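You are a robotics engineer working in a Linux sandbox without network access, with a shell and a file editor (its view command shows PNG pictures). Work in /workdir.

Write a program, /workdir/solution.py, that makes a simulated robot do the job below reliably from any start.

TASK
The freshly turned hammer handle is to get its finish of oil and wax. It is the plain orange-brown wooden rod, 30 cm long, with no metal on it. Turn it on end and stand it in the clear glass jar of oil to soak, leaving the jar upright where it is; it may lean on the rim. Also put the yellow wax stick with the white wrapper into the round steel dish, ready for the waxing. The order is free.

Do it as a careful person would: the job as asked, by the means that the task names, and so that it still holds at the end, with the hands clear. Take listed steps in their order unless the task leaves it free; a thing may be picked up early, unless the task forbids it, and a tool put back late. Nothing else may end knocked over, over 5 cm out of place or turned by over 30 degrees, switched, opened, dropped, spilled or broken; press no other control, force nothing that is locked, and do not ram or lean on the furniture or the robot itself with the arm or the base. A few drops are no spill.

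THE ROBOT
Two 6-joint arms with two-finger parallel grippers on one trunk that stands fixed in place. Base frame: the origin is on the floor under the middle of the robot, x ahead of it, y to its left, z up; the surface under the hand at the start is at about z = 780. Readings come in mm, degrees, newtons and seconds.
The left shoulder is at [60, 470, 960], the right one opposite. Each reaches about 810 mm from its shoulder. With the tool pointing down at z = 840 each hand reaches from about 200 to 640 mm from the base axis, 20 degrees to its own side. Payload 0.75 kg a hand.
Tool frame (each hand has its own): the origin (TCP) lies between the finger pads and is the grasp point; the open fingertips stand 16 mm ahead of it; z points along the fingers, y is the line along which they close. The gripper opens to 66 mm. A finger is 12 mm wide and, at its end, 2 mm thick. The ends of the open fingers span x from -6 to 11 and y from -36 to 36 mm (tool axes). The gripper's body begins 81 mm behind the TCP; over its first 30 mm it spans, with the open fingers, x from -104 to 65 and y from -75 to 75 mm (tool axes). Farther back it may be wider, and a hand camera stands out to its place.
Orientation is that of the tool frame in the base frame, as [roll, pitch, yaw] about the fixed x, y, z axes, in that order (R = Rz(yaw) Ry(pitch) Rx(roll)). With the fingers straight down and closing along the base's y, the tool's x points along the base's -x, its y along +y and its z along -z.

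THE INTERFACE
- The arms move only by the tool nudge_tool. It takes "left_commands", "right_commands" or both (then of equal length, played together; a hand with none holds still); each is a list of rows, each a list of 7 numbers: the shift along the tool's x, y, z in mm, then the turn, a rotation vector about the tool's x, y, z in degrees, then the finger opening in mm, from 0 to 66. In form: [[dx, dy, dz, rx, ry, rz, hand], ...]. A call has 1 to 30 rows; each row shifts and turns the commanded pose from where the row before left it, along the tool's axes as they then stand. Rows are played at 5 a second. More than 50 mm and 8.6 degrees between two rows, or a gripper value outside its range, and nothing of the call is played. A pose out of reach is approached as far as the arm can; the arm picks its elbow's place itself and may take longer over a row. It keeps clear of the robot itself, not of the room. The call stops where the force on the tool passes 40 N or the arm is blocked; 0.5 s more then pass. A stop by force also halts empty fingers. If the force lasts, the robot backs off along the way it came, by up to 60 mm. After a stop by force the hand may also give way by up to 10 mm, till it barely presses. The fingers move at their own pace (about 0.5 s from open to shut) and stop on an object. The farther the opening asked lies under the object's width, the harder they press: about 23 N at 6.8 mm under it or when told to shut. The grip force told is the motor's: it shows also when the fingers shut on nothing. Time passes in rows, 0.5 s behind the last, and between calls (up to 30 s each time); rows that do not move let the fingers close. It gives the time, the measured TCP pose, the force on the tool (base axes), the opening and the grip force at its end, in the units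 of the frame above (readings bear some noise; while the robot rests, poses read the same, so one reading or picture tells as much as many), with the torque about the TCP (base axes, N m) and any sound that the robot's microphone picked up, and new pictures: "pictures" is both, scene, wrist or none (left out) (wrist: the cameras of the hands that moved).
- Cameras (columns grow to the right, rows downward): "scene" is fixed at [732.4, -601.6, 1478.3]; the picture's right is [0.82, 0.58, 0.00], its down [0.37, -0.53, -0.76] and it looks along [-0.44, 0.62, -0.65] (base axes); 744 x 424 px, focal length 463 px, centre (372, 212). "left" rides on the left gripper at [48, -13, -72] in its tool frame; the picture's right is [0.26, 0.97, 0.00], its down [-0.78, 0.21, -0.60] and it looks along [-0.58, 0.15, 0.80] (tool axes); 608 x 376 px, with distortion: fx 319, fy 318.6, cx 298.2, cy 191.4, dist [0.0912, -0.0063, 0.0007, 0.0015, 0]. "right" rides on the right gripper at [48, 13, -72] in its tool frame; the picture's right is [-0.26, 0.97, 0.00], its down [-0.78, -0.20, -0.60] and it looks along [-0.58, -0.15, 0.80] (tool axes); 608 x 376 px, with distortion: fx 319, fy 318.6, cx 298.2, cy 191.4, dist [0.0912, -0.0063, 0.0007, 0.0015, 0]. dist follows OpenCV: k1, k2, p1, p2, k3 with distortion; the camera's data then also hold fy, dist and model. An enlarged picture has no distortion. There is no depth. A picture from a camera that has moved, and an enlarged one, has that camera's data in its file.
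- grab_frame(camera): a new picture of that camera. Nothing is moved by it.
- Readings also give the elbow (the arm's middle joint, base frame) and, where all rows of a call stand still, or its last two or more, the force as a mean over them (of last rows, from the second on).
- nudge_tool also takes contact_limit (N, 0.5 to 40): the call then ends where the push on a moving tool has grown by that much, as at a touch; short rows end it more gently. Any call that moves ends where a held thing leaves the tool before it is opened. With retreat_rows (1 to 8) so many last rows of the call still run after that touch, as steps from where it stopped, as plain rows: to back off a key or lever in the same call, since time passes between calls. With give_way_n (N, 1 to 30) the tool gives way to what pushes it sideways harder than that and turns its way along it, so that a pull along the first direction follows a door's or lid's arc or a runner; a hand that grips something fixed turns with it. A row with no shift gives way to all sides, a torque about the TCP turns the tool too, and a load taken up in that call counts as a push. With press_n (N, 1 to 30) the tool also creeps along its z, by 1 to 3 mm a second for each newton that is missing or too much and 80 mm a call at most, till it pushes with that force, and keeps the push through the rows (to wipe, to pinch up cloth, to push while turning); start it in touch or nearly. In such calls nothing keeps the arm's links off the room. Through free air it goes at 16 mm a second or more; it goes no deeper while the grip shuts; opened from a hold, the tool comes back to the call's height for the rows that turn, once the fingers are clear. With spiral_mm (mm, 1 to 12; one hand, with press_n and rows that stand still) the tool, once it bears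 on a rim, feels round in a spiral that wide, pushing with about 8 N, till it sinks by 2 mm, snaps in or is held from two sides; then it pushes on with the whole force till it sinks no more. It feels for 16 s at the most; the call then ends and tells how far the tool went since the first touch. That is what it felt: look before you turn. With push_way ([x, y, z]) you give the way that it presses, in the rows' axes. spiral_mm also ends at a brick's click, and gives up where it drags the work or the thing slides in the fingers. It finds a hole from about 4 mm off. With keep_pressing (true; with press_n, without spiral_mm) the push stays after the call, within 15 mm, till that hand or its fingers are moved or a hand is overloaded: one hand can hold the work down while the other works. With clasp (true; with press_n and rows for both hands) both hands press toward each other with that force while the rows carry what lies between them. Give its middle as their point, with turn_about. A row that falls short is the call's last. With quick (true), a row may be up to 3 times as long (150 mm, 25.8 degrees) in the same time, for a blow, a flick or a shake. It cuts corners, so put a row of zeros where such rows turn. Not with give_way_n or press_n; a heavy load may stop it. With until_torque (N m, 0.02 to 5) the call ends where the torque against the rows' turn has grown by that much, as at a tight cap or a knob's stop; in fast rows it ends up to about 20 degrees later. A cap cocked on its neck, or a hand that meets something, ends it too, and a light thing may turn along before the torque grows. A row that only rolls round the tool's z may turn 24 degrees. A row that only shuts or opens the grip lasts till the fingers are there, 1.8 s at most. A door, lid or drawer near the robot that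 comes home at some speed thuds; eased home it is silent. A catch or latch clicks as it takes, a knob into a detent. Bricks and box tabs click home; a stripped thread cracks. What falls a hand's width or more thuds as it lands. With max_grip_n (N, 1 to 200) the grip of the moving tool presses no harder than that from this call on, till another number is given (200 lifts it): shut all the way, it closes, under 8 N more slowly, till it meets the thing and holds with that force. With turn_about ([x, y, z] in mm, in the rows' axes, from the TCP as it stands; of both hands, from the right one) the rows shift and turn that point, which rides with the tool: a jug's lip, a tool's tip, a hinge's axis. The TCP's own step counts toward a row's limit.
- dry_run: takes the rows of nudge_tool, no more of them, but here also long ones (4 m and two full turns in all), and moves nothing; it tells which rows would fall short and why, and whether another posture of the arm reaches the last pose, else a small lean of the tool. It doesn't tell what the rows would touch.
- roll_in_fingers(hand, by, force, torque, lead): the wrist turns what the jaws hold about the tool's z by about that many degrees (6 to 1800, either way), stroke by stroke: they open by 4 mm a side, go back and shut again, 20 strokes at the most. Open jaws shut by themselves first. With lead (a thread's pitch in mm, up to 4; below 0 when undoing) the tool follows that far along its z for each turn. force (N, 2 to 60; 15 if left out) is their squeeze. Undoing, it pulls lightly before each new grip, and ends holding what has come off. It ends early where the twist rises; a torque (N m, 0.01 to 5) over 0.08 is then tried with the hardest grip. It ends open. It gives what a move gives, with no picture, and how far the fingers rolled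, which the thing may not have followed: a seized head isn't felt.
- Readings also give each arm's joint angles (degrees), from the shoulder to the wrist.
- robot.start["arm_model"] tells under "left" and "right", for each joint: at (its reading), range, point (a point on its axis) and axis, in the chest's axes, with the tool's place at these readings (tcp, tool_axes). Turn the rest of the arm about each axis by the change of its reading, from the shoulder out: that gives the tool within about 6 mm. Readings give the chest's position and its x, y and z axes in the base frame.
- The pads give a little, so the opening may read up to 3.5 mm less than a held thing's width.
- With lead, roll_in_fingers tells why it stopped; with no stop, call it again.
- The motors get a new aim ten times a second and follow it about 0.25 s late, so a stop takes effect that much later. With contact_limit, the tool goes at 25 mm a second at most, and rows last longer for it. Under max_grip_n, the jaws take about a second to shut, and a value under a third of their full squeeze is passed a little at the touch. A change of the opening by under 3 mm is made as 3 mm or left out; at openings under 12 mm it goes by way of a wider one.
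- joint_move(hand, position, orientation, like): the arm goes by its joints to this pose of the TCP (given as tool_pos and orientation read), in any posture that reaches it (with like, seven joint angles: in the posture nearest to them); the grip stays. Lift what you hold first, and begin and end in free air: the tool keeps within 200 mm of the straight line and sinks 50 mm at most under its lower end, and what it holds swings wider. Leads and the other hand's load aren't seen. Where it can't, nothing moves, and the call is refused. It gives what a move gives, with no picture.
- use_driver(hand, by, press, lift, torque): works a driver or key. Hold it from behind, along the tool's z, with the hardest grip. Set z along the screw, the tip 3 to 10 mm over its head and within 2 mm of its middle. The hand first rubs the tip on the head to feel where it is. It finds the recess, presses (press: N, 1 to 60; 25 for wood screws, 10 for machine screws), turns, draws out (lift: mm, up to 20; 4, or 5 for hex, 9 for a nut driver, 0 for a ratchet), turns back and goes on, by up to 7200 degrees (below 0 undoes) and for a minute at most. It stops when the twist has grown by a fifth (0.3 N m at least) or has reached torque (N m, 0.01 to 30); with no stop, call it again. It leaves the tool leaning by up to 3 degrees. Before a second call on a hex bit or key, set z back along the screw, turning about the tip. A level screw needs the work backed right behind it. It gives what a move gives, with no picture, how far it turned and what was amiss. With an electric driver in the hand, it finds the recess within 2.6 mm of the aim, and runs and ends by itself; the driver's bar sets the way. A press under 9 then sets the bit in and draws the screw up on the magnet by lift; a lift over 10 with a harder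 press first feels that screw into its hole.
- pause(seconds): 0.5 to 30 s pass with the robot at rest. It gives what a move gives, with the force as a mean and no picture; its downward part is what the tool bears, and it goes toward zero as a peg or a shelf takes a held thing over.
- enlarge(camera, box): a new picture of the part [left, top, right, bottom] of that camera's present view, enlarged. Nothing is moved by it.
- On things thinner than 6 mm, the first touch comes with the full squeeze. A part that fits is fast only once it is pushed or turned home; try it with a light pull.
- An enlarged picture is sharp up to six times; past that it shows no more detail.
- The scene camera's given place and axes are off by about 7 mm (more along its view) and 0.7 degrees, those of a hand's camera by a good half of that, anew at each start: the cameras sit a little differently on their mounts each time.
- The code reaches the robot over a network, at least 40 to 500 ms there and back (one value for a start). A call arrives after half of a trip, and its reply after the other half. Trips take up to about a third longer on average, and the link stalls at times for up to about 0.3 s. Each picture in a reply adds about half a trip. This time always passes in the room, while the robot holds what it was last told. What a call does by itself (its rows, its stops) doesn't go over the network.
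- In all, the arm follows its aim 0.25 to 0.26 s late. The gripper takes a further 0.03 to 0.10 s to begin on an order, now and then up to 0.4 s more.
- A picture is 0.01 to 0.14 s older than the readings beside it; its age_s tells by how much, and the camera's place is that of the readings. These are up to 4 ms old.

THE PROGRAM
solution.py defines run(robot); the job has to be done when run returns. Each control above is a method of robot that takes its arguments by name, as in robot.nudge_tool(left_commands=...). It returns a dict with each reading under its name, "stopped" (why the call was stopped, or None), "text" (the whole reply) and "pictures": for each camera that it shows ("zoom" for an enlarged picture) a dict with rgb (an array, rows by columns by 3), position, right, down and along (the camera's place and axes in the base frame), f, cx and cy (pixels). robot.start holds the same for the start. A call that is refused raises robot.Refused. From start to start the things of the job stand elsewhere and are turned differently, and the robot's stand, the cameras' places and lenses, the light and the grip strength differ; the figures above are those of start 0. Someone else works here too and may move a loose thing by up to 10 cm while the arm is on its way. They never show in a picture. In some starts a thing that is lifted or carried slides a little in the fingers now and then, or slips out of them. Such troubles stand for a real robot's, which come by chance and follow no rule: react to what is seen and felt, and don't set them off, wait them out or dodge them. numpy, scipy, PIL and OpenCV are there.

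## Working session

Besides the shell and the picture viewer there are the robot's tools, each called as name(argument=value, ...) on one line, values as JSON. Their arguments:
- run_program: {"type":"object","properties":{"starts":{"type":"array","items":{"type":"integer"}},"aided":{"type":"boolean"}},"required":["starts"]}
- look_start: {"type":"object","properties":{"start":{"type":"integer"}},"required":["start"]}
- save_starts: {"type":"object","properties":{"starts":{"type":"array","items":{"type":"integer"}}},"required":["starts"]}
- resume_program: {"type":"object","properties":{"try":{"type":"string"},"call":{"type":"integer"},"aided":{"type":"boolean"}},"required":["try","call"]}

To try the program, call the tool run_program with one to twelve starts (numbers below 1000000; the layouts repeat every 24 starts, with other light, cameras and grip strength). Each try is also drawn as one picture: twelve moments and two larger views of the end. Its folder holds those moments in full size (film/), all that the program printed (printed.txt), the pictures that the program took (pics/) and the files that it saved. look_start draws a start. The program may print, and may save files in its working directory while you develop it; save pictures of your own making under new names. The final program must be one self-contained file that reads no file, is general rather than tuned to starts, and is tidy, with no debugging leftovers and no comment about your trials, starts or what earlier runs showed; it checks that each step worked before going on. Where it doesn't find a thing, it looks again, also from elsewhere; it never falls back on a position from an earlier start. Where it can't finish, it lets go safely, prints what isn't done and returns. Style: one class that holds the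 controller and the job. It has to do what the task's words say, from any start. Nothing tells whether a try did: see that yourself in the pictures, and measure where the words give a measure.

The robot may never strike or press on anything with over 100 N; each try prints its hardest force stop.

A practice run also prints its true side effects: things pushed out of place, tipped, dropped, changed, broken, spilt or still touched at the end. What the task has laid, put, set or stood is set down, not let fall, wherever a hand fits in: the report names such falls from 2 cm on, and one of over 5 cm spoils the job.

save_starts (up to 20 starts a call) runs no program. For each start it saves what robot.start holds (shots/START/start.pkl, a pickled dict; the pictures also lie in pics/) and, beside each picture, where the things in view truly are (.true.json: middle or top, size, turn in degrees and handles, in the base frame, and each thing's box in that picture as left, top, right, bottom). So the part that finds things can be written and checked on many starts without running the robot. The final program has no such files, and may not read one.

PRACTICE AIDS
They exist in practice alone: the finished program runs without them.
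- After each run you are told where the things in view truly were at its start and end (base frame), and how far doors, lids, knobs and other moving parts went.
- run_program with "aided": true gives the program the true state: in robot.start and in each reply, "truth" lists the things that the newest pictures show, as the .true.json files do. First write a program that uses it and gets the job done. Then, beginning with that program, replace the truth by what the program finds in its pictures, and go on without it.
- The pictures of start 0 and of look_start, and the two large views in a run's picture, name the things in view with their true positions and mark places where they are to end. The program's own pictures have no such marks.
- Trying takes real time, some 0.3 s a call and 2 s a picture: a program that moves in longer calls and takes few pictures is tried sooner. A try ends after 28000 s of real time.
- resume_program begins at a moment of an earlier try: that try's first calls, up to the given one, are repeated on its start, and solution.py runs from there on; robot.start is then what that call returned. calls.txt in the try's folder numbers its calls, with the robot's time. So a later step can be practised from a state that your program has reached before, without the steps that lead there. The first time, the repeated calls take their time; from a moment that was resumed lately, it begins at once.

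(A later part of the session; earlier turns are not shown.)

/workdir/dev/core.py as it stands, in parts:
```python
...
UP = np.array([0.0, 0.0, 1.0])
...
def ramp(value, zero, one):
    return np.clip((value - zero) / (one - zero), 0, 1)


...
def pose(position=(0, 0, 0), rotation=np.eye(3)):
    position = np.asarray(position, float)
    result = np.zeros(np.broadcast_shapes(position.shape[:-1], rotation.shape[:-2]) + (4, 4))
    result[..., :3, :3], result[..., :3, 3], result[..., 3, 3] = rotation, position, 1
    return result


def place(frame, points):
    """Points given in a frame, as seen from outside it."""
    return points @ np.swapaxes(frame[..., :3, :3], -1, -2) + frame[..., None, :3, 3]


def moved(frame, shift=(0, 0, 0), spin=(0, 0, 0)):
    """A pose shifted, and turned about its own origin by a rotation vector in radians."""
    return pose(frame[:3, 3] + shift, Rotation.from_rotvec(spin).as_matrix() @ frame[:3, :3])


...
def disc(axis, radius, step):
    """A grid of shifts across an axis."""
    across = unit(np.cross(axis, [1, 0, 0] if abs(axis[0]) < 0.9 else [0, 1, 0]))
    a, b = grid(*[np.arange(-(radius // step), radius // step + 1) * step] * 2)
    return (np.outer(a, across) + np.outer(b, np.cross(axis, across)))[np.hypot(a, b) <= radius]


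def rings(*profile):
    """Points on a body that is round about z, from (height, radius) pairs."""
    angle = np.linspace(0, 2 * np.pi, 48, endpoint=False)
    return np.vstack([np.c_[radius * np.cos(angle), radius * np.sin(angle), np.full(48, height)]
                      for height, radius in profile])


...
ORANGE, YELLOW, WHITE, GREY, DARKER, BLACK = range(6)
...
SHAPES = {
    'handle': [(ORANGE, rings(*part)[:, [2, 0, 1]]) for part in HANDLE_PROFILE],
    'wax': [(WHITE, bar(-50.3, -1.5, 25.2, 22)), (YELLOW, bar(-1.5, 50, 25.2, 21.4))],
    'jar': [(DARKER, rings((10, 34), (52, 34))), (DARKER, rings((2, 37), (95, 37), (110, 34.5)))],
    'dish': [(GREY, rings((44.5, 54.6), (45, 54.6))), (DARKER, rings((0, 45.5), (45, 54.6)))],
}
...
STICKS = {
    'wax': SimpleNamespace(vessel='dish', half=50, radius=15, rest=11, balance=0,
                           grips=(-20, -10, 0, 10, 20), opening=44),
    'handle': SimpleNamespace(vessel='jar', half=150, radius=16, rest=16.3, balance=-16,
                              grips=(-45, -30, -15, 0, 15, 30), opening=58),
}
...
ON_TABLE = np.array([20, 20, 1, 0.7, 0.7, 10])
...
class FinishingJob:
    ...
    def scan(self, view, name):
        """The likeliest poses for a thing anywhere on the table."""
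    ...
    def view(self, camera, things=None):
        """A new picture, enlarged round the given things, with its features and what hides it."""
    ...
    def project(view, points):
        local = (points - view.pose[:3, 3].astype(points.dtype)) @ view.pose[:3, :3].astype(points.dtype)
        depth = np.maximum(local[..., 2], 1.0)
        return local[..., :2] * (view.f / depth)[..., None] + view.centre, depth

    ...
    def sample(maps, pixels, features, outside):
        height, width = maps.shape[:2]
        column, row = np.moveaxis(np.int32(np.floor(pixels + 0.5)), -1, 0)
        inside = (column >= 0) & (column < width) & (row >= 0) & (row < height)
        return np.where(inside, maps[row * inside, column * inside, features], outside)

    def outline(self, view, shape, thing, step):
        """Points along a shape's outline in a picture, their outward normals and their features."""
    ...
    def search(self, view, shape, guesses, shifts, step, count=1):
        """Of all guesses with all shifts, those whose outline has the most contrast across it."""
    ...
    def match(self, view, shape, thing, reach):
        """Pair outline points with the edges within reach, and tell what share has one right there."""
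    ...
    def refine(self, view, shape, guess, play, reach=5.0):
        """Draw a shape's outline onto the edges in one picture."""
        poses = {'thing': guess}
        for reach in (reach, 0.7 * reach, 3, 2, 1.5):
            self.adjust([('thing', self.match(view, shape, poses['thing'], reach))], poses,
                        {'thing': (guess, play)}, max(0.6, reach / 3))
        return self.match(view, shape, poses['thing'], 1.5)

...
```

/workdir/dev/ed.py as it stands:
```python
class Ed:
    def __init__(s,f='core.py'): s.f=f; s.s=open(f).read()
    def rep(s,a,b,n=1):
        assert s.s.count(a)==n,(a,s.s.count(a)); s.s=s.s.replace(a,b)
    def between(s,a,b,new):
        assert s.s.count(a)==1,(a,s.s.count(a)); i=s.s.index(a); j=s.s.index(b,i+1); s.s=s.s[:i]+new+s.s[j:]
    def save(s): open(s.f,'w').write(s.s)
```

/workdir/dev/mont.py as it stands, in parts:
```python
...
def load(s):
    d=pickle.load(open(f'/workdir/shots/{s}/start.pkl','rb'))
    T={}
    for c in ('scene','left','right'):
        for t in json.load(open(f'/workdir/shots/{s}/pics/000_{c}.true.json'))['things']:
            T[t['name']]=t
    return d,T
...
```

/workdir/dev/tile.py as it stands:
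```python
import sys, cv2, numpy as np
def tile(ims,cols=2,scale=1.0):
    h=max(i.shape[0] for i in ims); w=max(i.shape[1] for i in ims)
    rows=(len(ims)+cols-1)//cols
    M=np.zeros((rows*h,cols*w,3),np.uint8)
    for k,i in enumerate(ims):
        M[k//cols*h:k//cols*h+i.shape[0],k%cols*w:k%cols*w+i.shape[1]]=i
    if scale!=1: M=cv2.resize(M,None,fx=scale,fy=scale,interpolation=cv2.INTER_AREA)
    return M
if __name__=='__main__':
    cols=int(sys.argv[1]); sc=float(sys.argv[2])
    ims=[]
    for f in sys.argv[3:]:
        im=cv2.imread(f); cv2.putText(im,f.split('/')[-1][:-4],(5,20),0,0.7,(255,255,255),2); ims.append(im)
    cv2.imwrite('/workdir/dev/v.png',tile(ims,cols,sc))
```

View /workdir/dev/v.png

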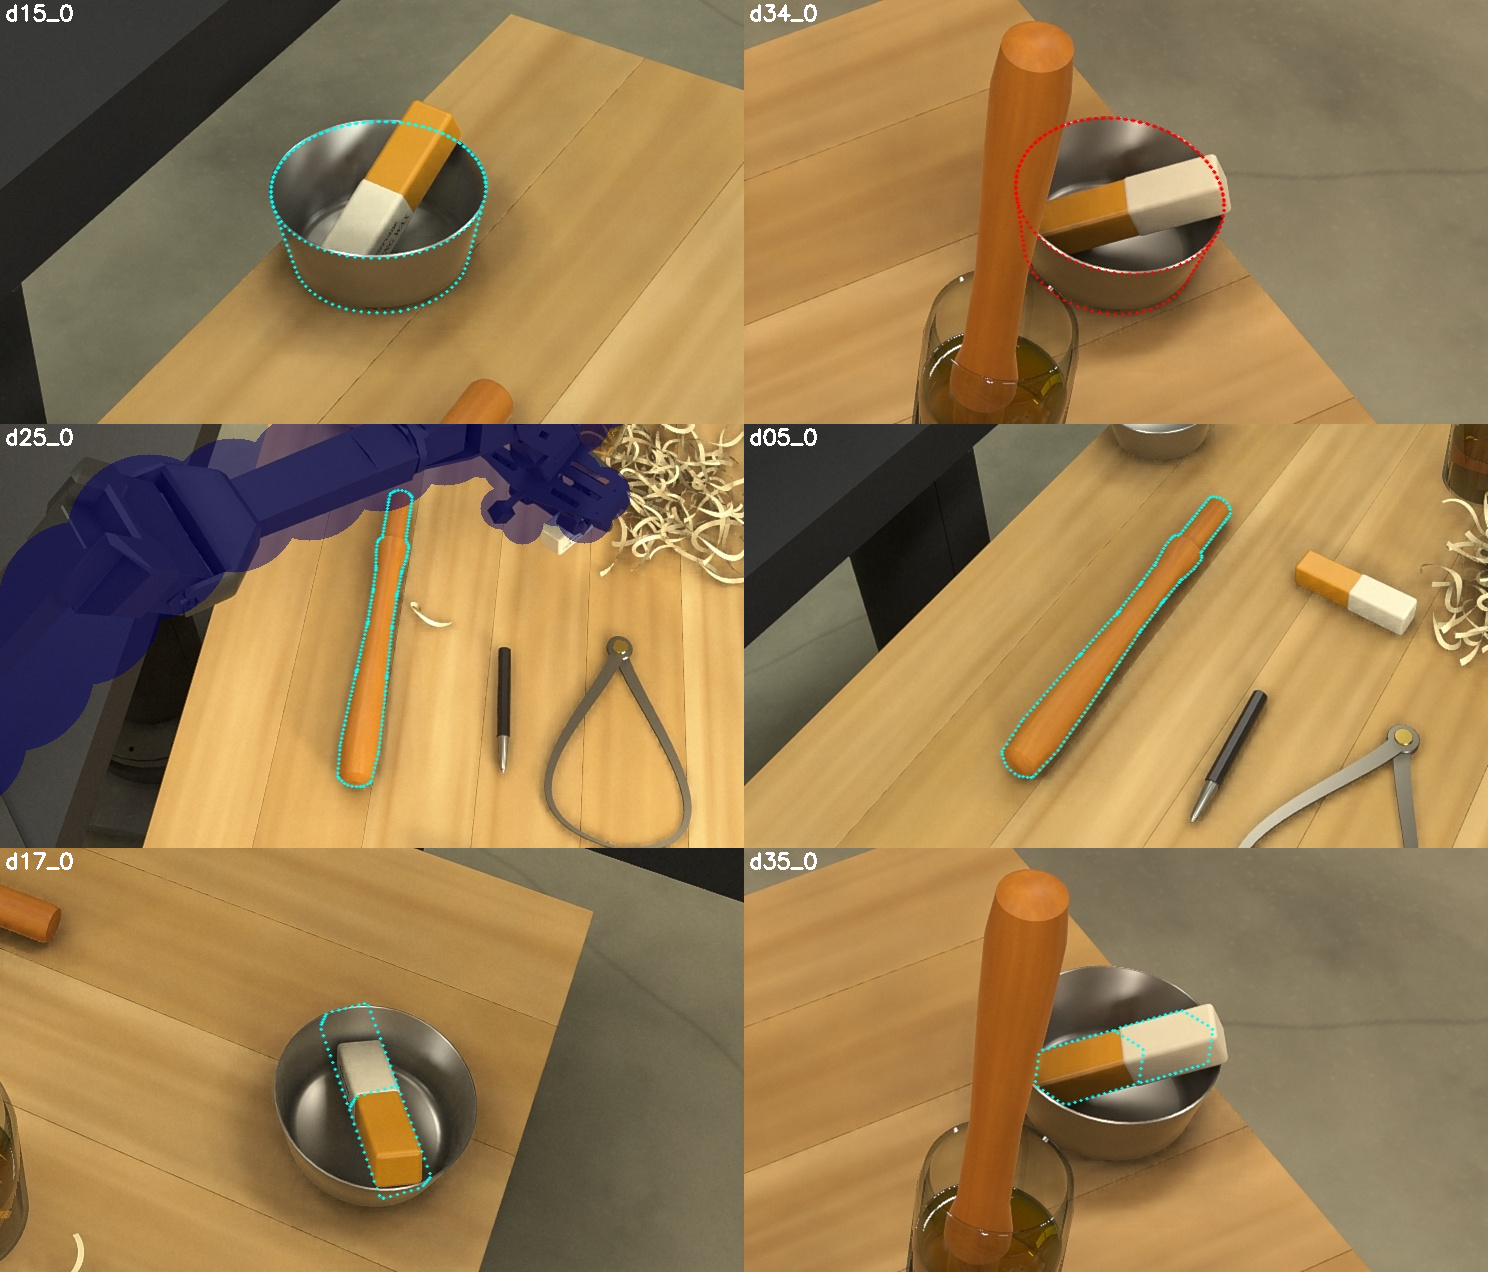

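```bash
cd /workdir/dev && cat > replay.py <<'E'
import sys,pickle,copy,glob,time,numpy as np,cv2
from core import *
import core
from tile import tile
np.set_printoptions(precision=2,suppress=True,linewidth=200)
class Fake:
    Refused=KeyError
    def __init__(s,pics): s.pics=list(pics)
    def enlarge(s,**k):
        p=dict(s.pics.pop(0)); p['rgb']=cv2.imdecode(p['rgb'],1); return {'pictures':{'zoom':p}}
def restore(rec,cls=FinishingJob):
    J=cls.__new__(cls); J.__dict__.update(copy.deepcopy(rec[2])); J.robot=Fake(rec[3]); J.overview=None; return J
def records(run): return pickle.load(open(f'/workdir/runs/{run}/records.pkl','rb'))
def runs(pat): return sorted(p.split('/')[-2] for p in glob.glob(f'/workdir/runs/{pat}/records.pkl'))
def overlay(J,v,shape,X,im=None,col=(255,255,0)):
    im=v.rgb[...,::-1].copy() if im is None else im
    for u in J.project(v,place(X,J.outline(v,shape,X,4.0)[0]))[0]:
        if abs(u).max()<5000: cv2.circle(im,(int(u[0]*4),int(u[1]*4)),4,col,-1,16,2)
    return im
E
cat > t1.py <<'E'
from replay import *
for run in runs('00[67]*'):
    R=records(run); o=run
    for k,rec in enumerate(R[:6]):
        if rec[0]!='find': continue
        n=rec[1][0]; J=restore(rec); X=R[k+1][2]['things'][n]; J.robot.pics=J.robot.pics[-1:]; v=J.view('scene',{n:X})
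        m=J.match(v,SHAPES[n],X,2.0); uv,z=J.project(v,place(X,m.points)); r=((m.pixels-uv)*m.normals).sum(1)*z/v.f
        N=len(J.outline(v,SHAPES[n],X,3.)[0])
        o+=f' | {n[0]} px/mm {v.f/z.mean():.1f} found {len(r)/N:.2f} w {m.weights.mean():.2f} r {np.median(r):.2f} close {(abs(r)<1).mean():.2f}'
    print(o)
E
python3 t1.py; python3 - <<'E'
import sys; sys.path.insert(0,'/workdir/dev')
from replay import *
ims=[]
for run,k in (('007_start3',5),('007_start9',5),('007_start9',3),('007_start5',3)):
    R=records(run); rec=R[k]; n=rec[1][0]; J=restore(rec); X=R[k+1][2]['things'][n]; J.robot.pics=J.robot.pics[-1:]; v=J.view('scene',{n:X})
    c=J.project(v,X[:3,3]+UP*20)[0].astype(int); sl=(slice(max(0,c[1]-120),c[1]+120),slice(c[0]-130,c[0]+130))
    f=v.maps[...,ORANGE if n=='handle' else GREY]
    ims+=[cv2.resize(i[sl],None,fx=1.9,fy=1.9) for i in (v.rgb[...,::-1],overlay(J,v,SHAPES[n],X),np.uint8(np.dstack([f]*3)*255))]
cv2.imwrite('/workdir/dev/v.png',tile(ims,3,0.9))
E
```

```text
006_start22 | j px/mm 1.7 found 0.96 w 0.94 r 0.01 close 0.83 | d px/mm 1.9 found 0.91 w 0.95 r -0.07 close 0.84 | w px/mm 2.2 found 1.00 w 0.98 r 0.34 close 1.00 | h px/mm 1.3 found 0.90 w 0.97 r 0.58 close 0.74
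007_start0 | j px/mm 1.7 found 0.95 w 0.96 r 0.40 close 0.86 | d px/mm 2.0 found 0.79 w 0.89 r 0.41 close 0.75 | w px/mm 2.2 found 0.92 w 0.93 r 0.33 close 0.92 | h px/mm 1.2 found 0.86 w 0.92 r 0.67 close 0.61
007_start1 | j px/mm 1.8 found 0.92 w 0.97 r -0.13 close 0.87 | d px/mm 1.8 found 0.93 w 0.95 r 0.07 close 0.89 | w px/mm 2.0 found 0.98 w 0.90 r 0.29 close 0.99 | h px/mm 1.8 found 1.00 w 0.99 r 0.59 close 0.89
007_start2 | j px/mm 1.7 found 0.97 w 0.95 r 0.20 close 0.93 | d px/mm 1.9 found 0.96 w 0.94 r 0.22 close 0.83 | w px/mm 2.0 found 1.00 w 0.93 r 0.39 close 0.99 | h px/mm 1.9 found 0.99 w 1.00 r 0.54 close 0.75
007_start3 | j px/mm 1.7 found 0.91 w 0.94 r -0.03 close 0.84 | d px/mm 1.9 found 0.89 w 0.97 r 0.58 close 0.80 | w px/mm 2.1 found 0.85 w 0.91 r 0.13 close 0.84 | h px/mm 1.1 found 0.57 w 1.00 r 0.14 close 0.87
007_start5 | j px/mm 1.7 found 0.94 w 0.95 r -0.04 close 0.93 | d px/mm 1.9 found 0.80 w 0.92 r 0.04 close 0.87 | w px/mm 2.2 found 1.00 w 0.92 r 0.30 close 1.00 | h px/mm 1.7 found 0.97 w 1.00 r 0.78 close 0.88
007_start9 | j px/mm 1.7 found 0.94 w 0.96 r 0.51 close 0.80 | d px/mm 1.9 found 0.76 w 0.92 r 0.17 close 0.85 | w px/mm 2.2 found 1.00 w 0.99 r 0.25 close 0.86 | h px/mm 1.2 found 0.68 w 1.00 r 0.69 close 0.66
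```

View /workdir/dev/v.png

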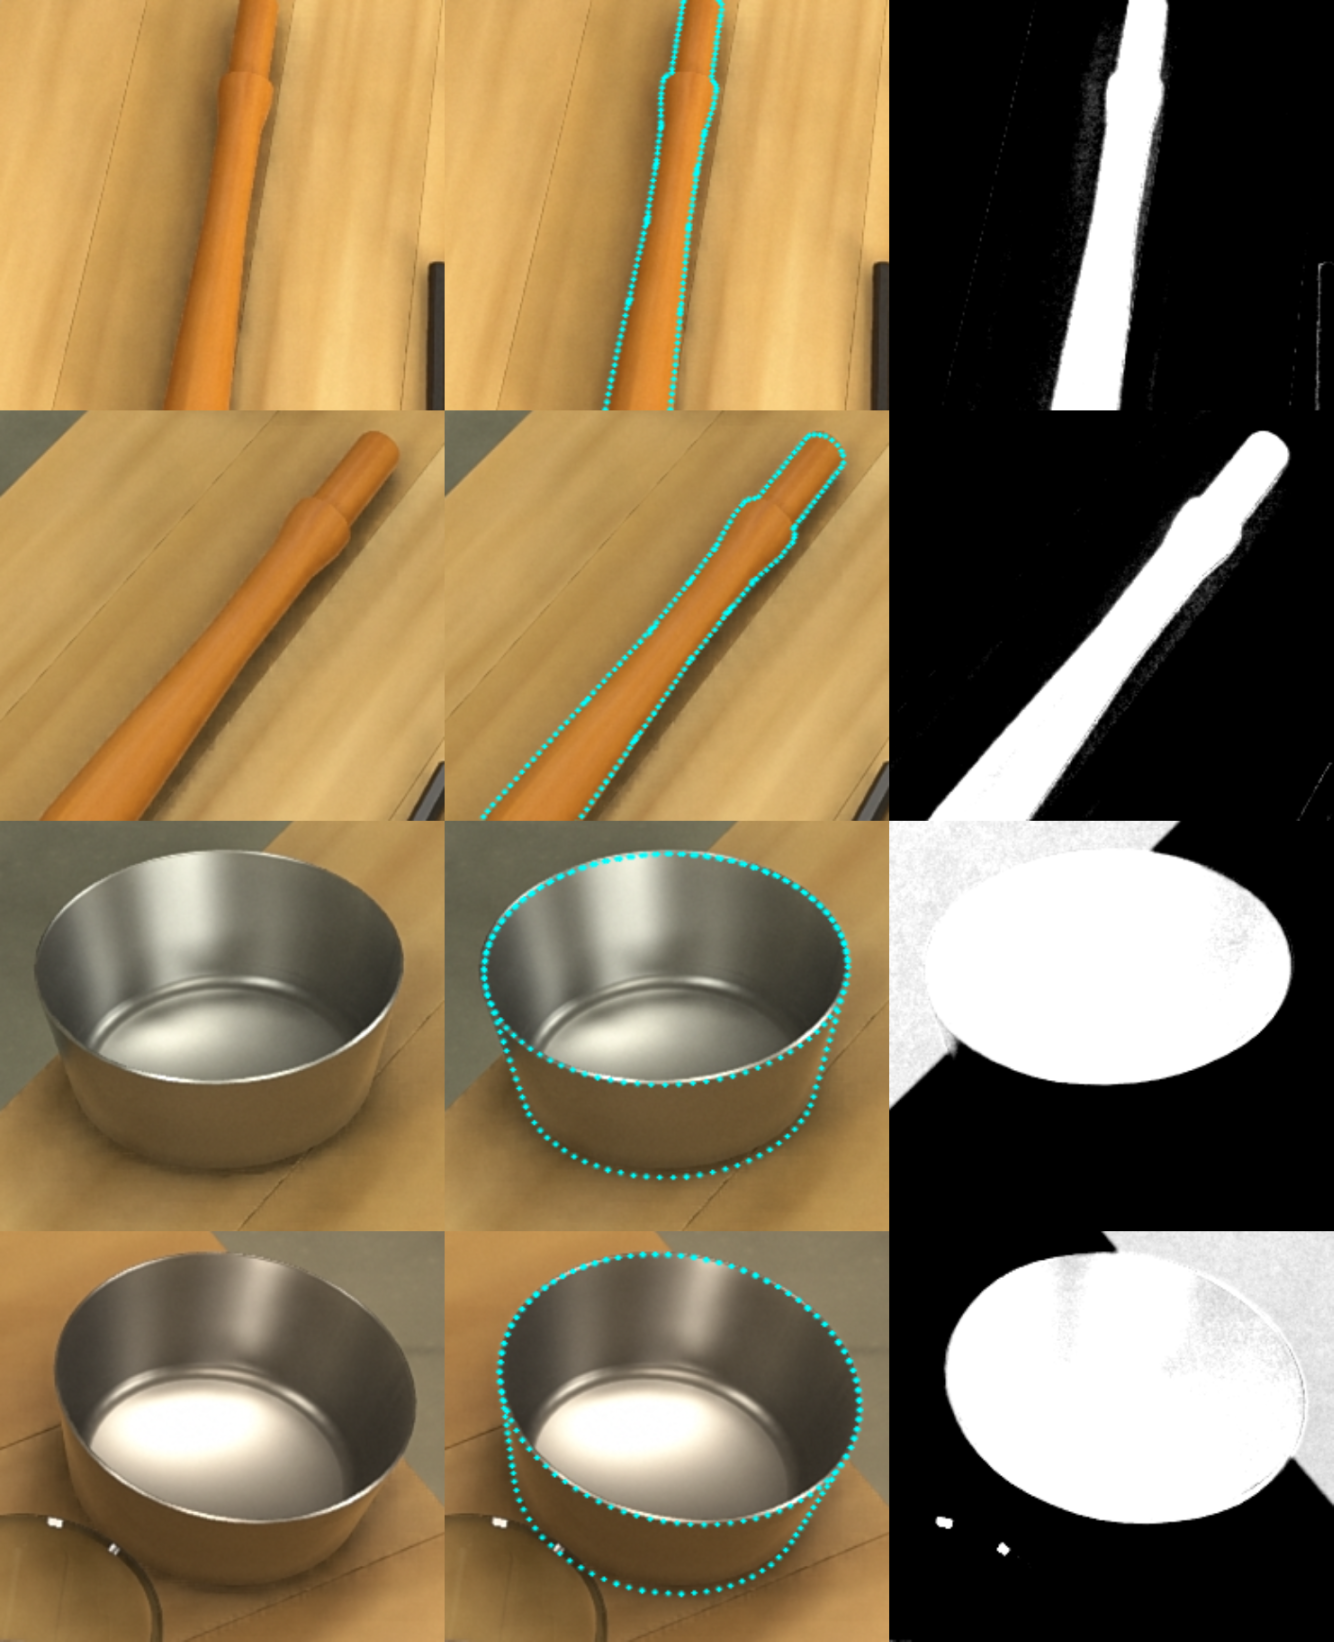

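```bash
cd /workdir/dev && cat > t2.py <<'E'
from replay import *
def data(pat):
    D=[]
    for run in runs(pat):
        R=records(run)
        for k,rec in enumerate(R[:-1]):
            if rec[0]=='find' and len(rec[3])>=1 and rec[1][0] in R[k+1][2]['things'] and rec[1][0] not in R[k+1][2]['done'] and R[k+1][2]['doubt'][rec[1][0]]<5:
                D.append((rec,rec[1][0],R[k+1][2]['things'][rec[1][0]],run,k))
    return D
def fit(J,v,n,g):
    gs=[moved(g,spin=UP*np.radians(a)) for a in (range(-8,9,2) if n in STICKS else [0])]
    return J.refine(v,SHAPES[n],J.search(v,SHAPES[n],gs,disc(UP,16,2.),2.)[0],ON_TABLE)
def stats(D,false=True):
    T={n:[] for n in SHAPES}; F={n:[] for n in SHAPES}
    for i,(rec,n,X,run,k) in enumerate(D):
        J=restore(rec); J.robot.pics=J.robot.pics[-1:]; v=J.view('scene',{n:X})
        T[n].append(fit(J,v,n,X).score)
        if false and k<6:
            allthings=records(run)[7][2]['things']
            for m in SHAPES:
                for g in J.scan(v,m)[:3]:
                    f=fit(J,v,m,g)
                    if norm(f.pose[:2,3]-allthings[m][:2,3])>25 and f.seen>.4: F[m].append((round(f.score,2),round(f.seen,2),round(norm(f.pose[:2,3]-allthings[m][:2,3]))))
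    for n in SHAPES: print(n,'true',np.sort(T[n])[:5],np.mean(T[n]).round(2),'false',[tuple(map(float,x)) for x in sorted(F[n])[-4:]])
if __name__=='__main__': stats(data(sys.argv[1]))
E
python3 t2.py '00[67]*'; python3 - <<'E'
from ed import Ed
e=Ed()
e.rep("ramp(red, 0.04, 0.18)","ramp(red, 0.04, 0.28)")
e.rep("max(1.5, reach * np.median(scale))","max(2.5, reach * np.median(scale))")
e.rep("np.maximum(scale[found], 0.9)","np.maximum(1.2 * scale[found], 1.4)")
e.rep("rings((0, 45.5), (45, 54.6))","rings((0, 41), (4, 45.7), (45, 54.6))")
e.save()
E
python3 t2.py '00[67]*'
```

```text
handle true [0.55 0.55 0.55 0.56 0.56] 0.66 false [(0.48, 0.59, 40.0), (0.51, 0.7, 159.0), (0.54, 0.53, 164.0), (0.62, 0.47, 37.0)]
wax true [0.68 0.69 0.7  0.79 0.81] 0.82 false [(0.31, 1.0, 60.0), (0.34, 0.83, 401.0), (0.35, 0.5, 39.0), (0.48, 0.62, 423.0)]
jar true [0.58 0.64 0.64 0.65 0.68] 0.79 false [(0.45, 1.0, 170.0), (0.46, 0.41, 233.0), (0.49, 0.49, 51.0), (0.52, 0.74, 27.0)]
dish true [0.51 0.53 0.57 0.6  0.6 ] 0.67 false [(0.29, 1.0, 398.0), (0.31, 0.54, 352.0), (0.32, 0.79, 403.0), (0.37, 0.57, 444.0)]
handle true [0.81 0.84 0.84 0.85 0.85] 0.9 false [(0.57, 0.61, 29.0), (0.57, 0.77, 37.0), (0.63, 0.61, 26.0), (0.84, 0.47, 37.0)]
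wax true [0.73 0.74 0.74 0.82 0.83] 0.84 false [(0.35, 0.74, 116.0), (0.35, 1.0, 61.0), (0.38, 0.5, 39.0), (0.48, 0.62, 423.0)]
jar true [0.63 0.66 0.66 0.67 0.69] 0.81 false [(0.48, 0.45, 130.0), (0.5, 1.0, 170.0), (0.52, 0.49, 51.0), (0.54, 0.74, 27.0)]
dish true [0.42 0.44 0.48 0.55 0.55] 0.63 false [(0.32, 0.6, 419.0), (0.33, 0.58, 337.0), (0.36, 1.0, 398.0), (0.43, 0.71, 410.0)]
```

```bash
cd /workdir/dev && python3 - <<'E'
from ed import Ed
e=Ed()
e.rep("rings((0, 41), (4, 45.7), (45, 54.6))","rings((0, 45.5), (45, 54.6))")
e.rep("""        fit.score = fit.weights[abs(gaps) < np.maximum(1.2 * scale[found], 1.4)].sum() / max(clear.sum(), 0.4 * len(points))
""","""        # Texture has edges everywhere, but as many that run the wrong way: those count against.
        near = steps[:, abs(offsets) <= max(1.5, np.median(scale))]
        votes = ramp(near.max(1), 0.12, 0.45) - 0.5 * ramp(near.min(1), -0.12, -0.45)
        fit.score = votes[clear].sum() / max(clear.sum(), 0.4 * len(points))
""")
e.save()
E
python3 t2.py '00[67]*'; sed -i 's/ - 0.5 \* ramp(near.min(1)/ - 1.0 * ramp(near.min(1)/' core.py; python3 t2.py '00[67]*';  sed -i 's/ - 1.0 \* ramp(near.min(1), -0.12, -0.45)/ - 0.5 * ramp(near.min(1), -0.12, -0.45)/' core.py
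```

```text
handle true [0.95 0.95 0.95 0.95 0.95] 0.97 false [(0.65, 0.76, 28.0), (0.7, 0.61, 29.0), (0.71, 0.61, 26.0), (0.86, 0.47, 37.0)]
wax true [0.71 0.72 0.72 0.79 0.82] 0.84 false [(0.37, 0.79, 345.0), (0.42, 0.5, 39.0), (0.45, 1.0, 61.0), (0.48, 0.62, 423.0)]
jar true [0.57 0.6  0.61 0.62 0.62] 0.7 false [(0.43, 0.41, 167.0), (0.46, 1.0, 331.0), (0.47, 0.49, 51.0), (0.49, 0.74, 27.0)]
dish true [0.45 0.46 0.47 0.52 0.52] 0.62 false [(0.31, 0.61, 418.0), (0.31, 1.0, 336.0), (0.32, 0.57, 444.0), (0.39, 0.54, 418.0)]
handle true [0.95 0.95 0.95 0.95 0.95] 0.97 false [(0.65, 0.76, 28.0), (0.7, 0.61, 29.0), (0.71, 0.61, 26.0), (0.86, 0.47, 37.0)]
wax true [0.68 0.68 0.69 0.74 0.77] 0.82 false [(0.36, 0.79, 345.0), (0.38, 1.0, 61.0), (0.39, 0.5, 39.0), (0.48, 0.62, 423.0)]
jar true [0.38 0.39 0.41 0.44 0.45] 0.54 false [(0.34, 0.49, 51.0), (0.39, 0.41, 167.0), (0.39, 1.0, 331.0), (0.4, 0.74, 27.0)]
dish true [0.3  0.3  0.33 0.35 0.37] 0.47 false [(0.18, 0.52, 36.0), (0.18, 0.53, 252.0), (0.21, 0.61, 418.0), (0.25, 0.54, 418.0)]
```

```bash
cd /workdir/dev && python3 - <<'E'
from ed import Ed
e=Ed()
e.between("        # Texture has edges everywhere","        fit.score = votes","""        votes = ramp(steps[:, abs(offsets) <= max(1.5, np.median(scale))].max(1), 0.12, 0.45)
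""")
e.save()
E
cat > t3.py <<'E'
from t2 import *
def inner(J,v,n,X):
    f,c=SHAPES[n][0]; P=c.mean(0)+(c-c.mean(0))*np.array([.3,.55,.8])[:,None,None]; uv=J.project(v,place(X,P.reshape(-1,3)))[0]
    ok=J.sample(v.clear[...,None],uv,0,0)>0
    m=v.maps[...,f] if n!='jar' else v.maps[...,BLACK]*(1-v.maps[...,GREY])
    return J.sample(m[...,None],uv,0,0)[ok].mean() if ok.any() else 0
D=data('00[67]*')
T={n:[] for n in SHAPES}; F={n:[] for n in SHAPES}
for i,(rec,n,X,run,k) in enumerate(D):
    J=restore(rec); J.robot.pics=J.robot.pics[-1:]; v=J.view('scene',{n:X}); f=fit(J,v,n,X)
    T[n].append((f.score,inner(J,v,n,f.pose)))
    if k<6:
        A=records(run)[7][2]['things']
        for m in SHAPES:
            for g in J.scan(v,m)[:3]:
                f=fit(J,v,m,g)
                if norm(f.pose[:2,3]-A[m][:2,3])>40 and f.seen>.4: F[m].append((f.score,inner(J,v,m,f.pose),f.seen))
for n in SHAPES: print(n,'true',np.sort(T[n],0)[:5].T.tolist().__repr__() and np.sort(T[n],0)[:6].T,'\n false\n',np.array(sorted(F[n])[-10:]).T)
E
python3 t3.py
```

```text
handle true [[0.95 0.95 0.95 0.95 0.95 0.96]
 [0.63 0.64 0.64 0.64 0.64 0.68]] 
 false
 [[0.21 0.25 0.3  0.32 0.42 0.45 0.55 0.57 0.59 0.61]
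 [0.   0.   0.   0.   1.   0.88 0.87 0.83 0.   0.  ]
 [0.58 0.51 0.68 0.59 0.46 0.44 0.51 0.51 0.74 0.71]]
wax true [[0.75 0.76 0.76 0.83 0.84 0.86]
 [0.86 0.89 0.89 0.89 0.93 0.95]] 
 false
 [[0.34 0.35 0.35 0.35 0.35 0.37 0.38 0.38 0.48 0.53]
 [0.9  0.99 0.12 0.92 0.18 0.39 0.18 0.99 0.97 0.48]
 [0.71 0.45 0.81 0.83 1.   1.   0.74 0.79 0.62 1.  ]]
jar true [[0.74 0.74 0.74 0.75 0.81 0.81]
 [0.59 0.64 0.69 0.7  0.71 0.71]] 
 false
 [[0.49 0.5  0.5  0.5  0.52 0.54 0.55 0.59 0.59 0.6 ]
 [0.01 0.2  0.18 0.13 0.23 0.03 0.25 0.26 0.29 0.38]
 [0.41 0.86 0.72 0.57 0.52 1.   0.85 0.45 1.   0.49]]
dish true [[0.57 0.62 0.64 0.67 0.69 0.7 ]
 [0.54 0.55 0.65 0.66 0.67 0.69]] 
 false
 [[0.38 0.4  0.4  0.41 0.42 0.44 0.46 0.49 0.5  0.52]
 [0.24 0.24 0.2  0.09 0.19 0.22 0.25 0.19 0.23 0.17]
 [0.71 1.   0.73 0.61 0.63 0.54 0.79 1.   0.57 0.54]]
```

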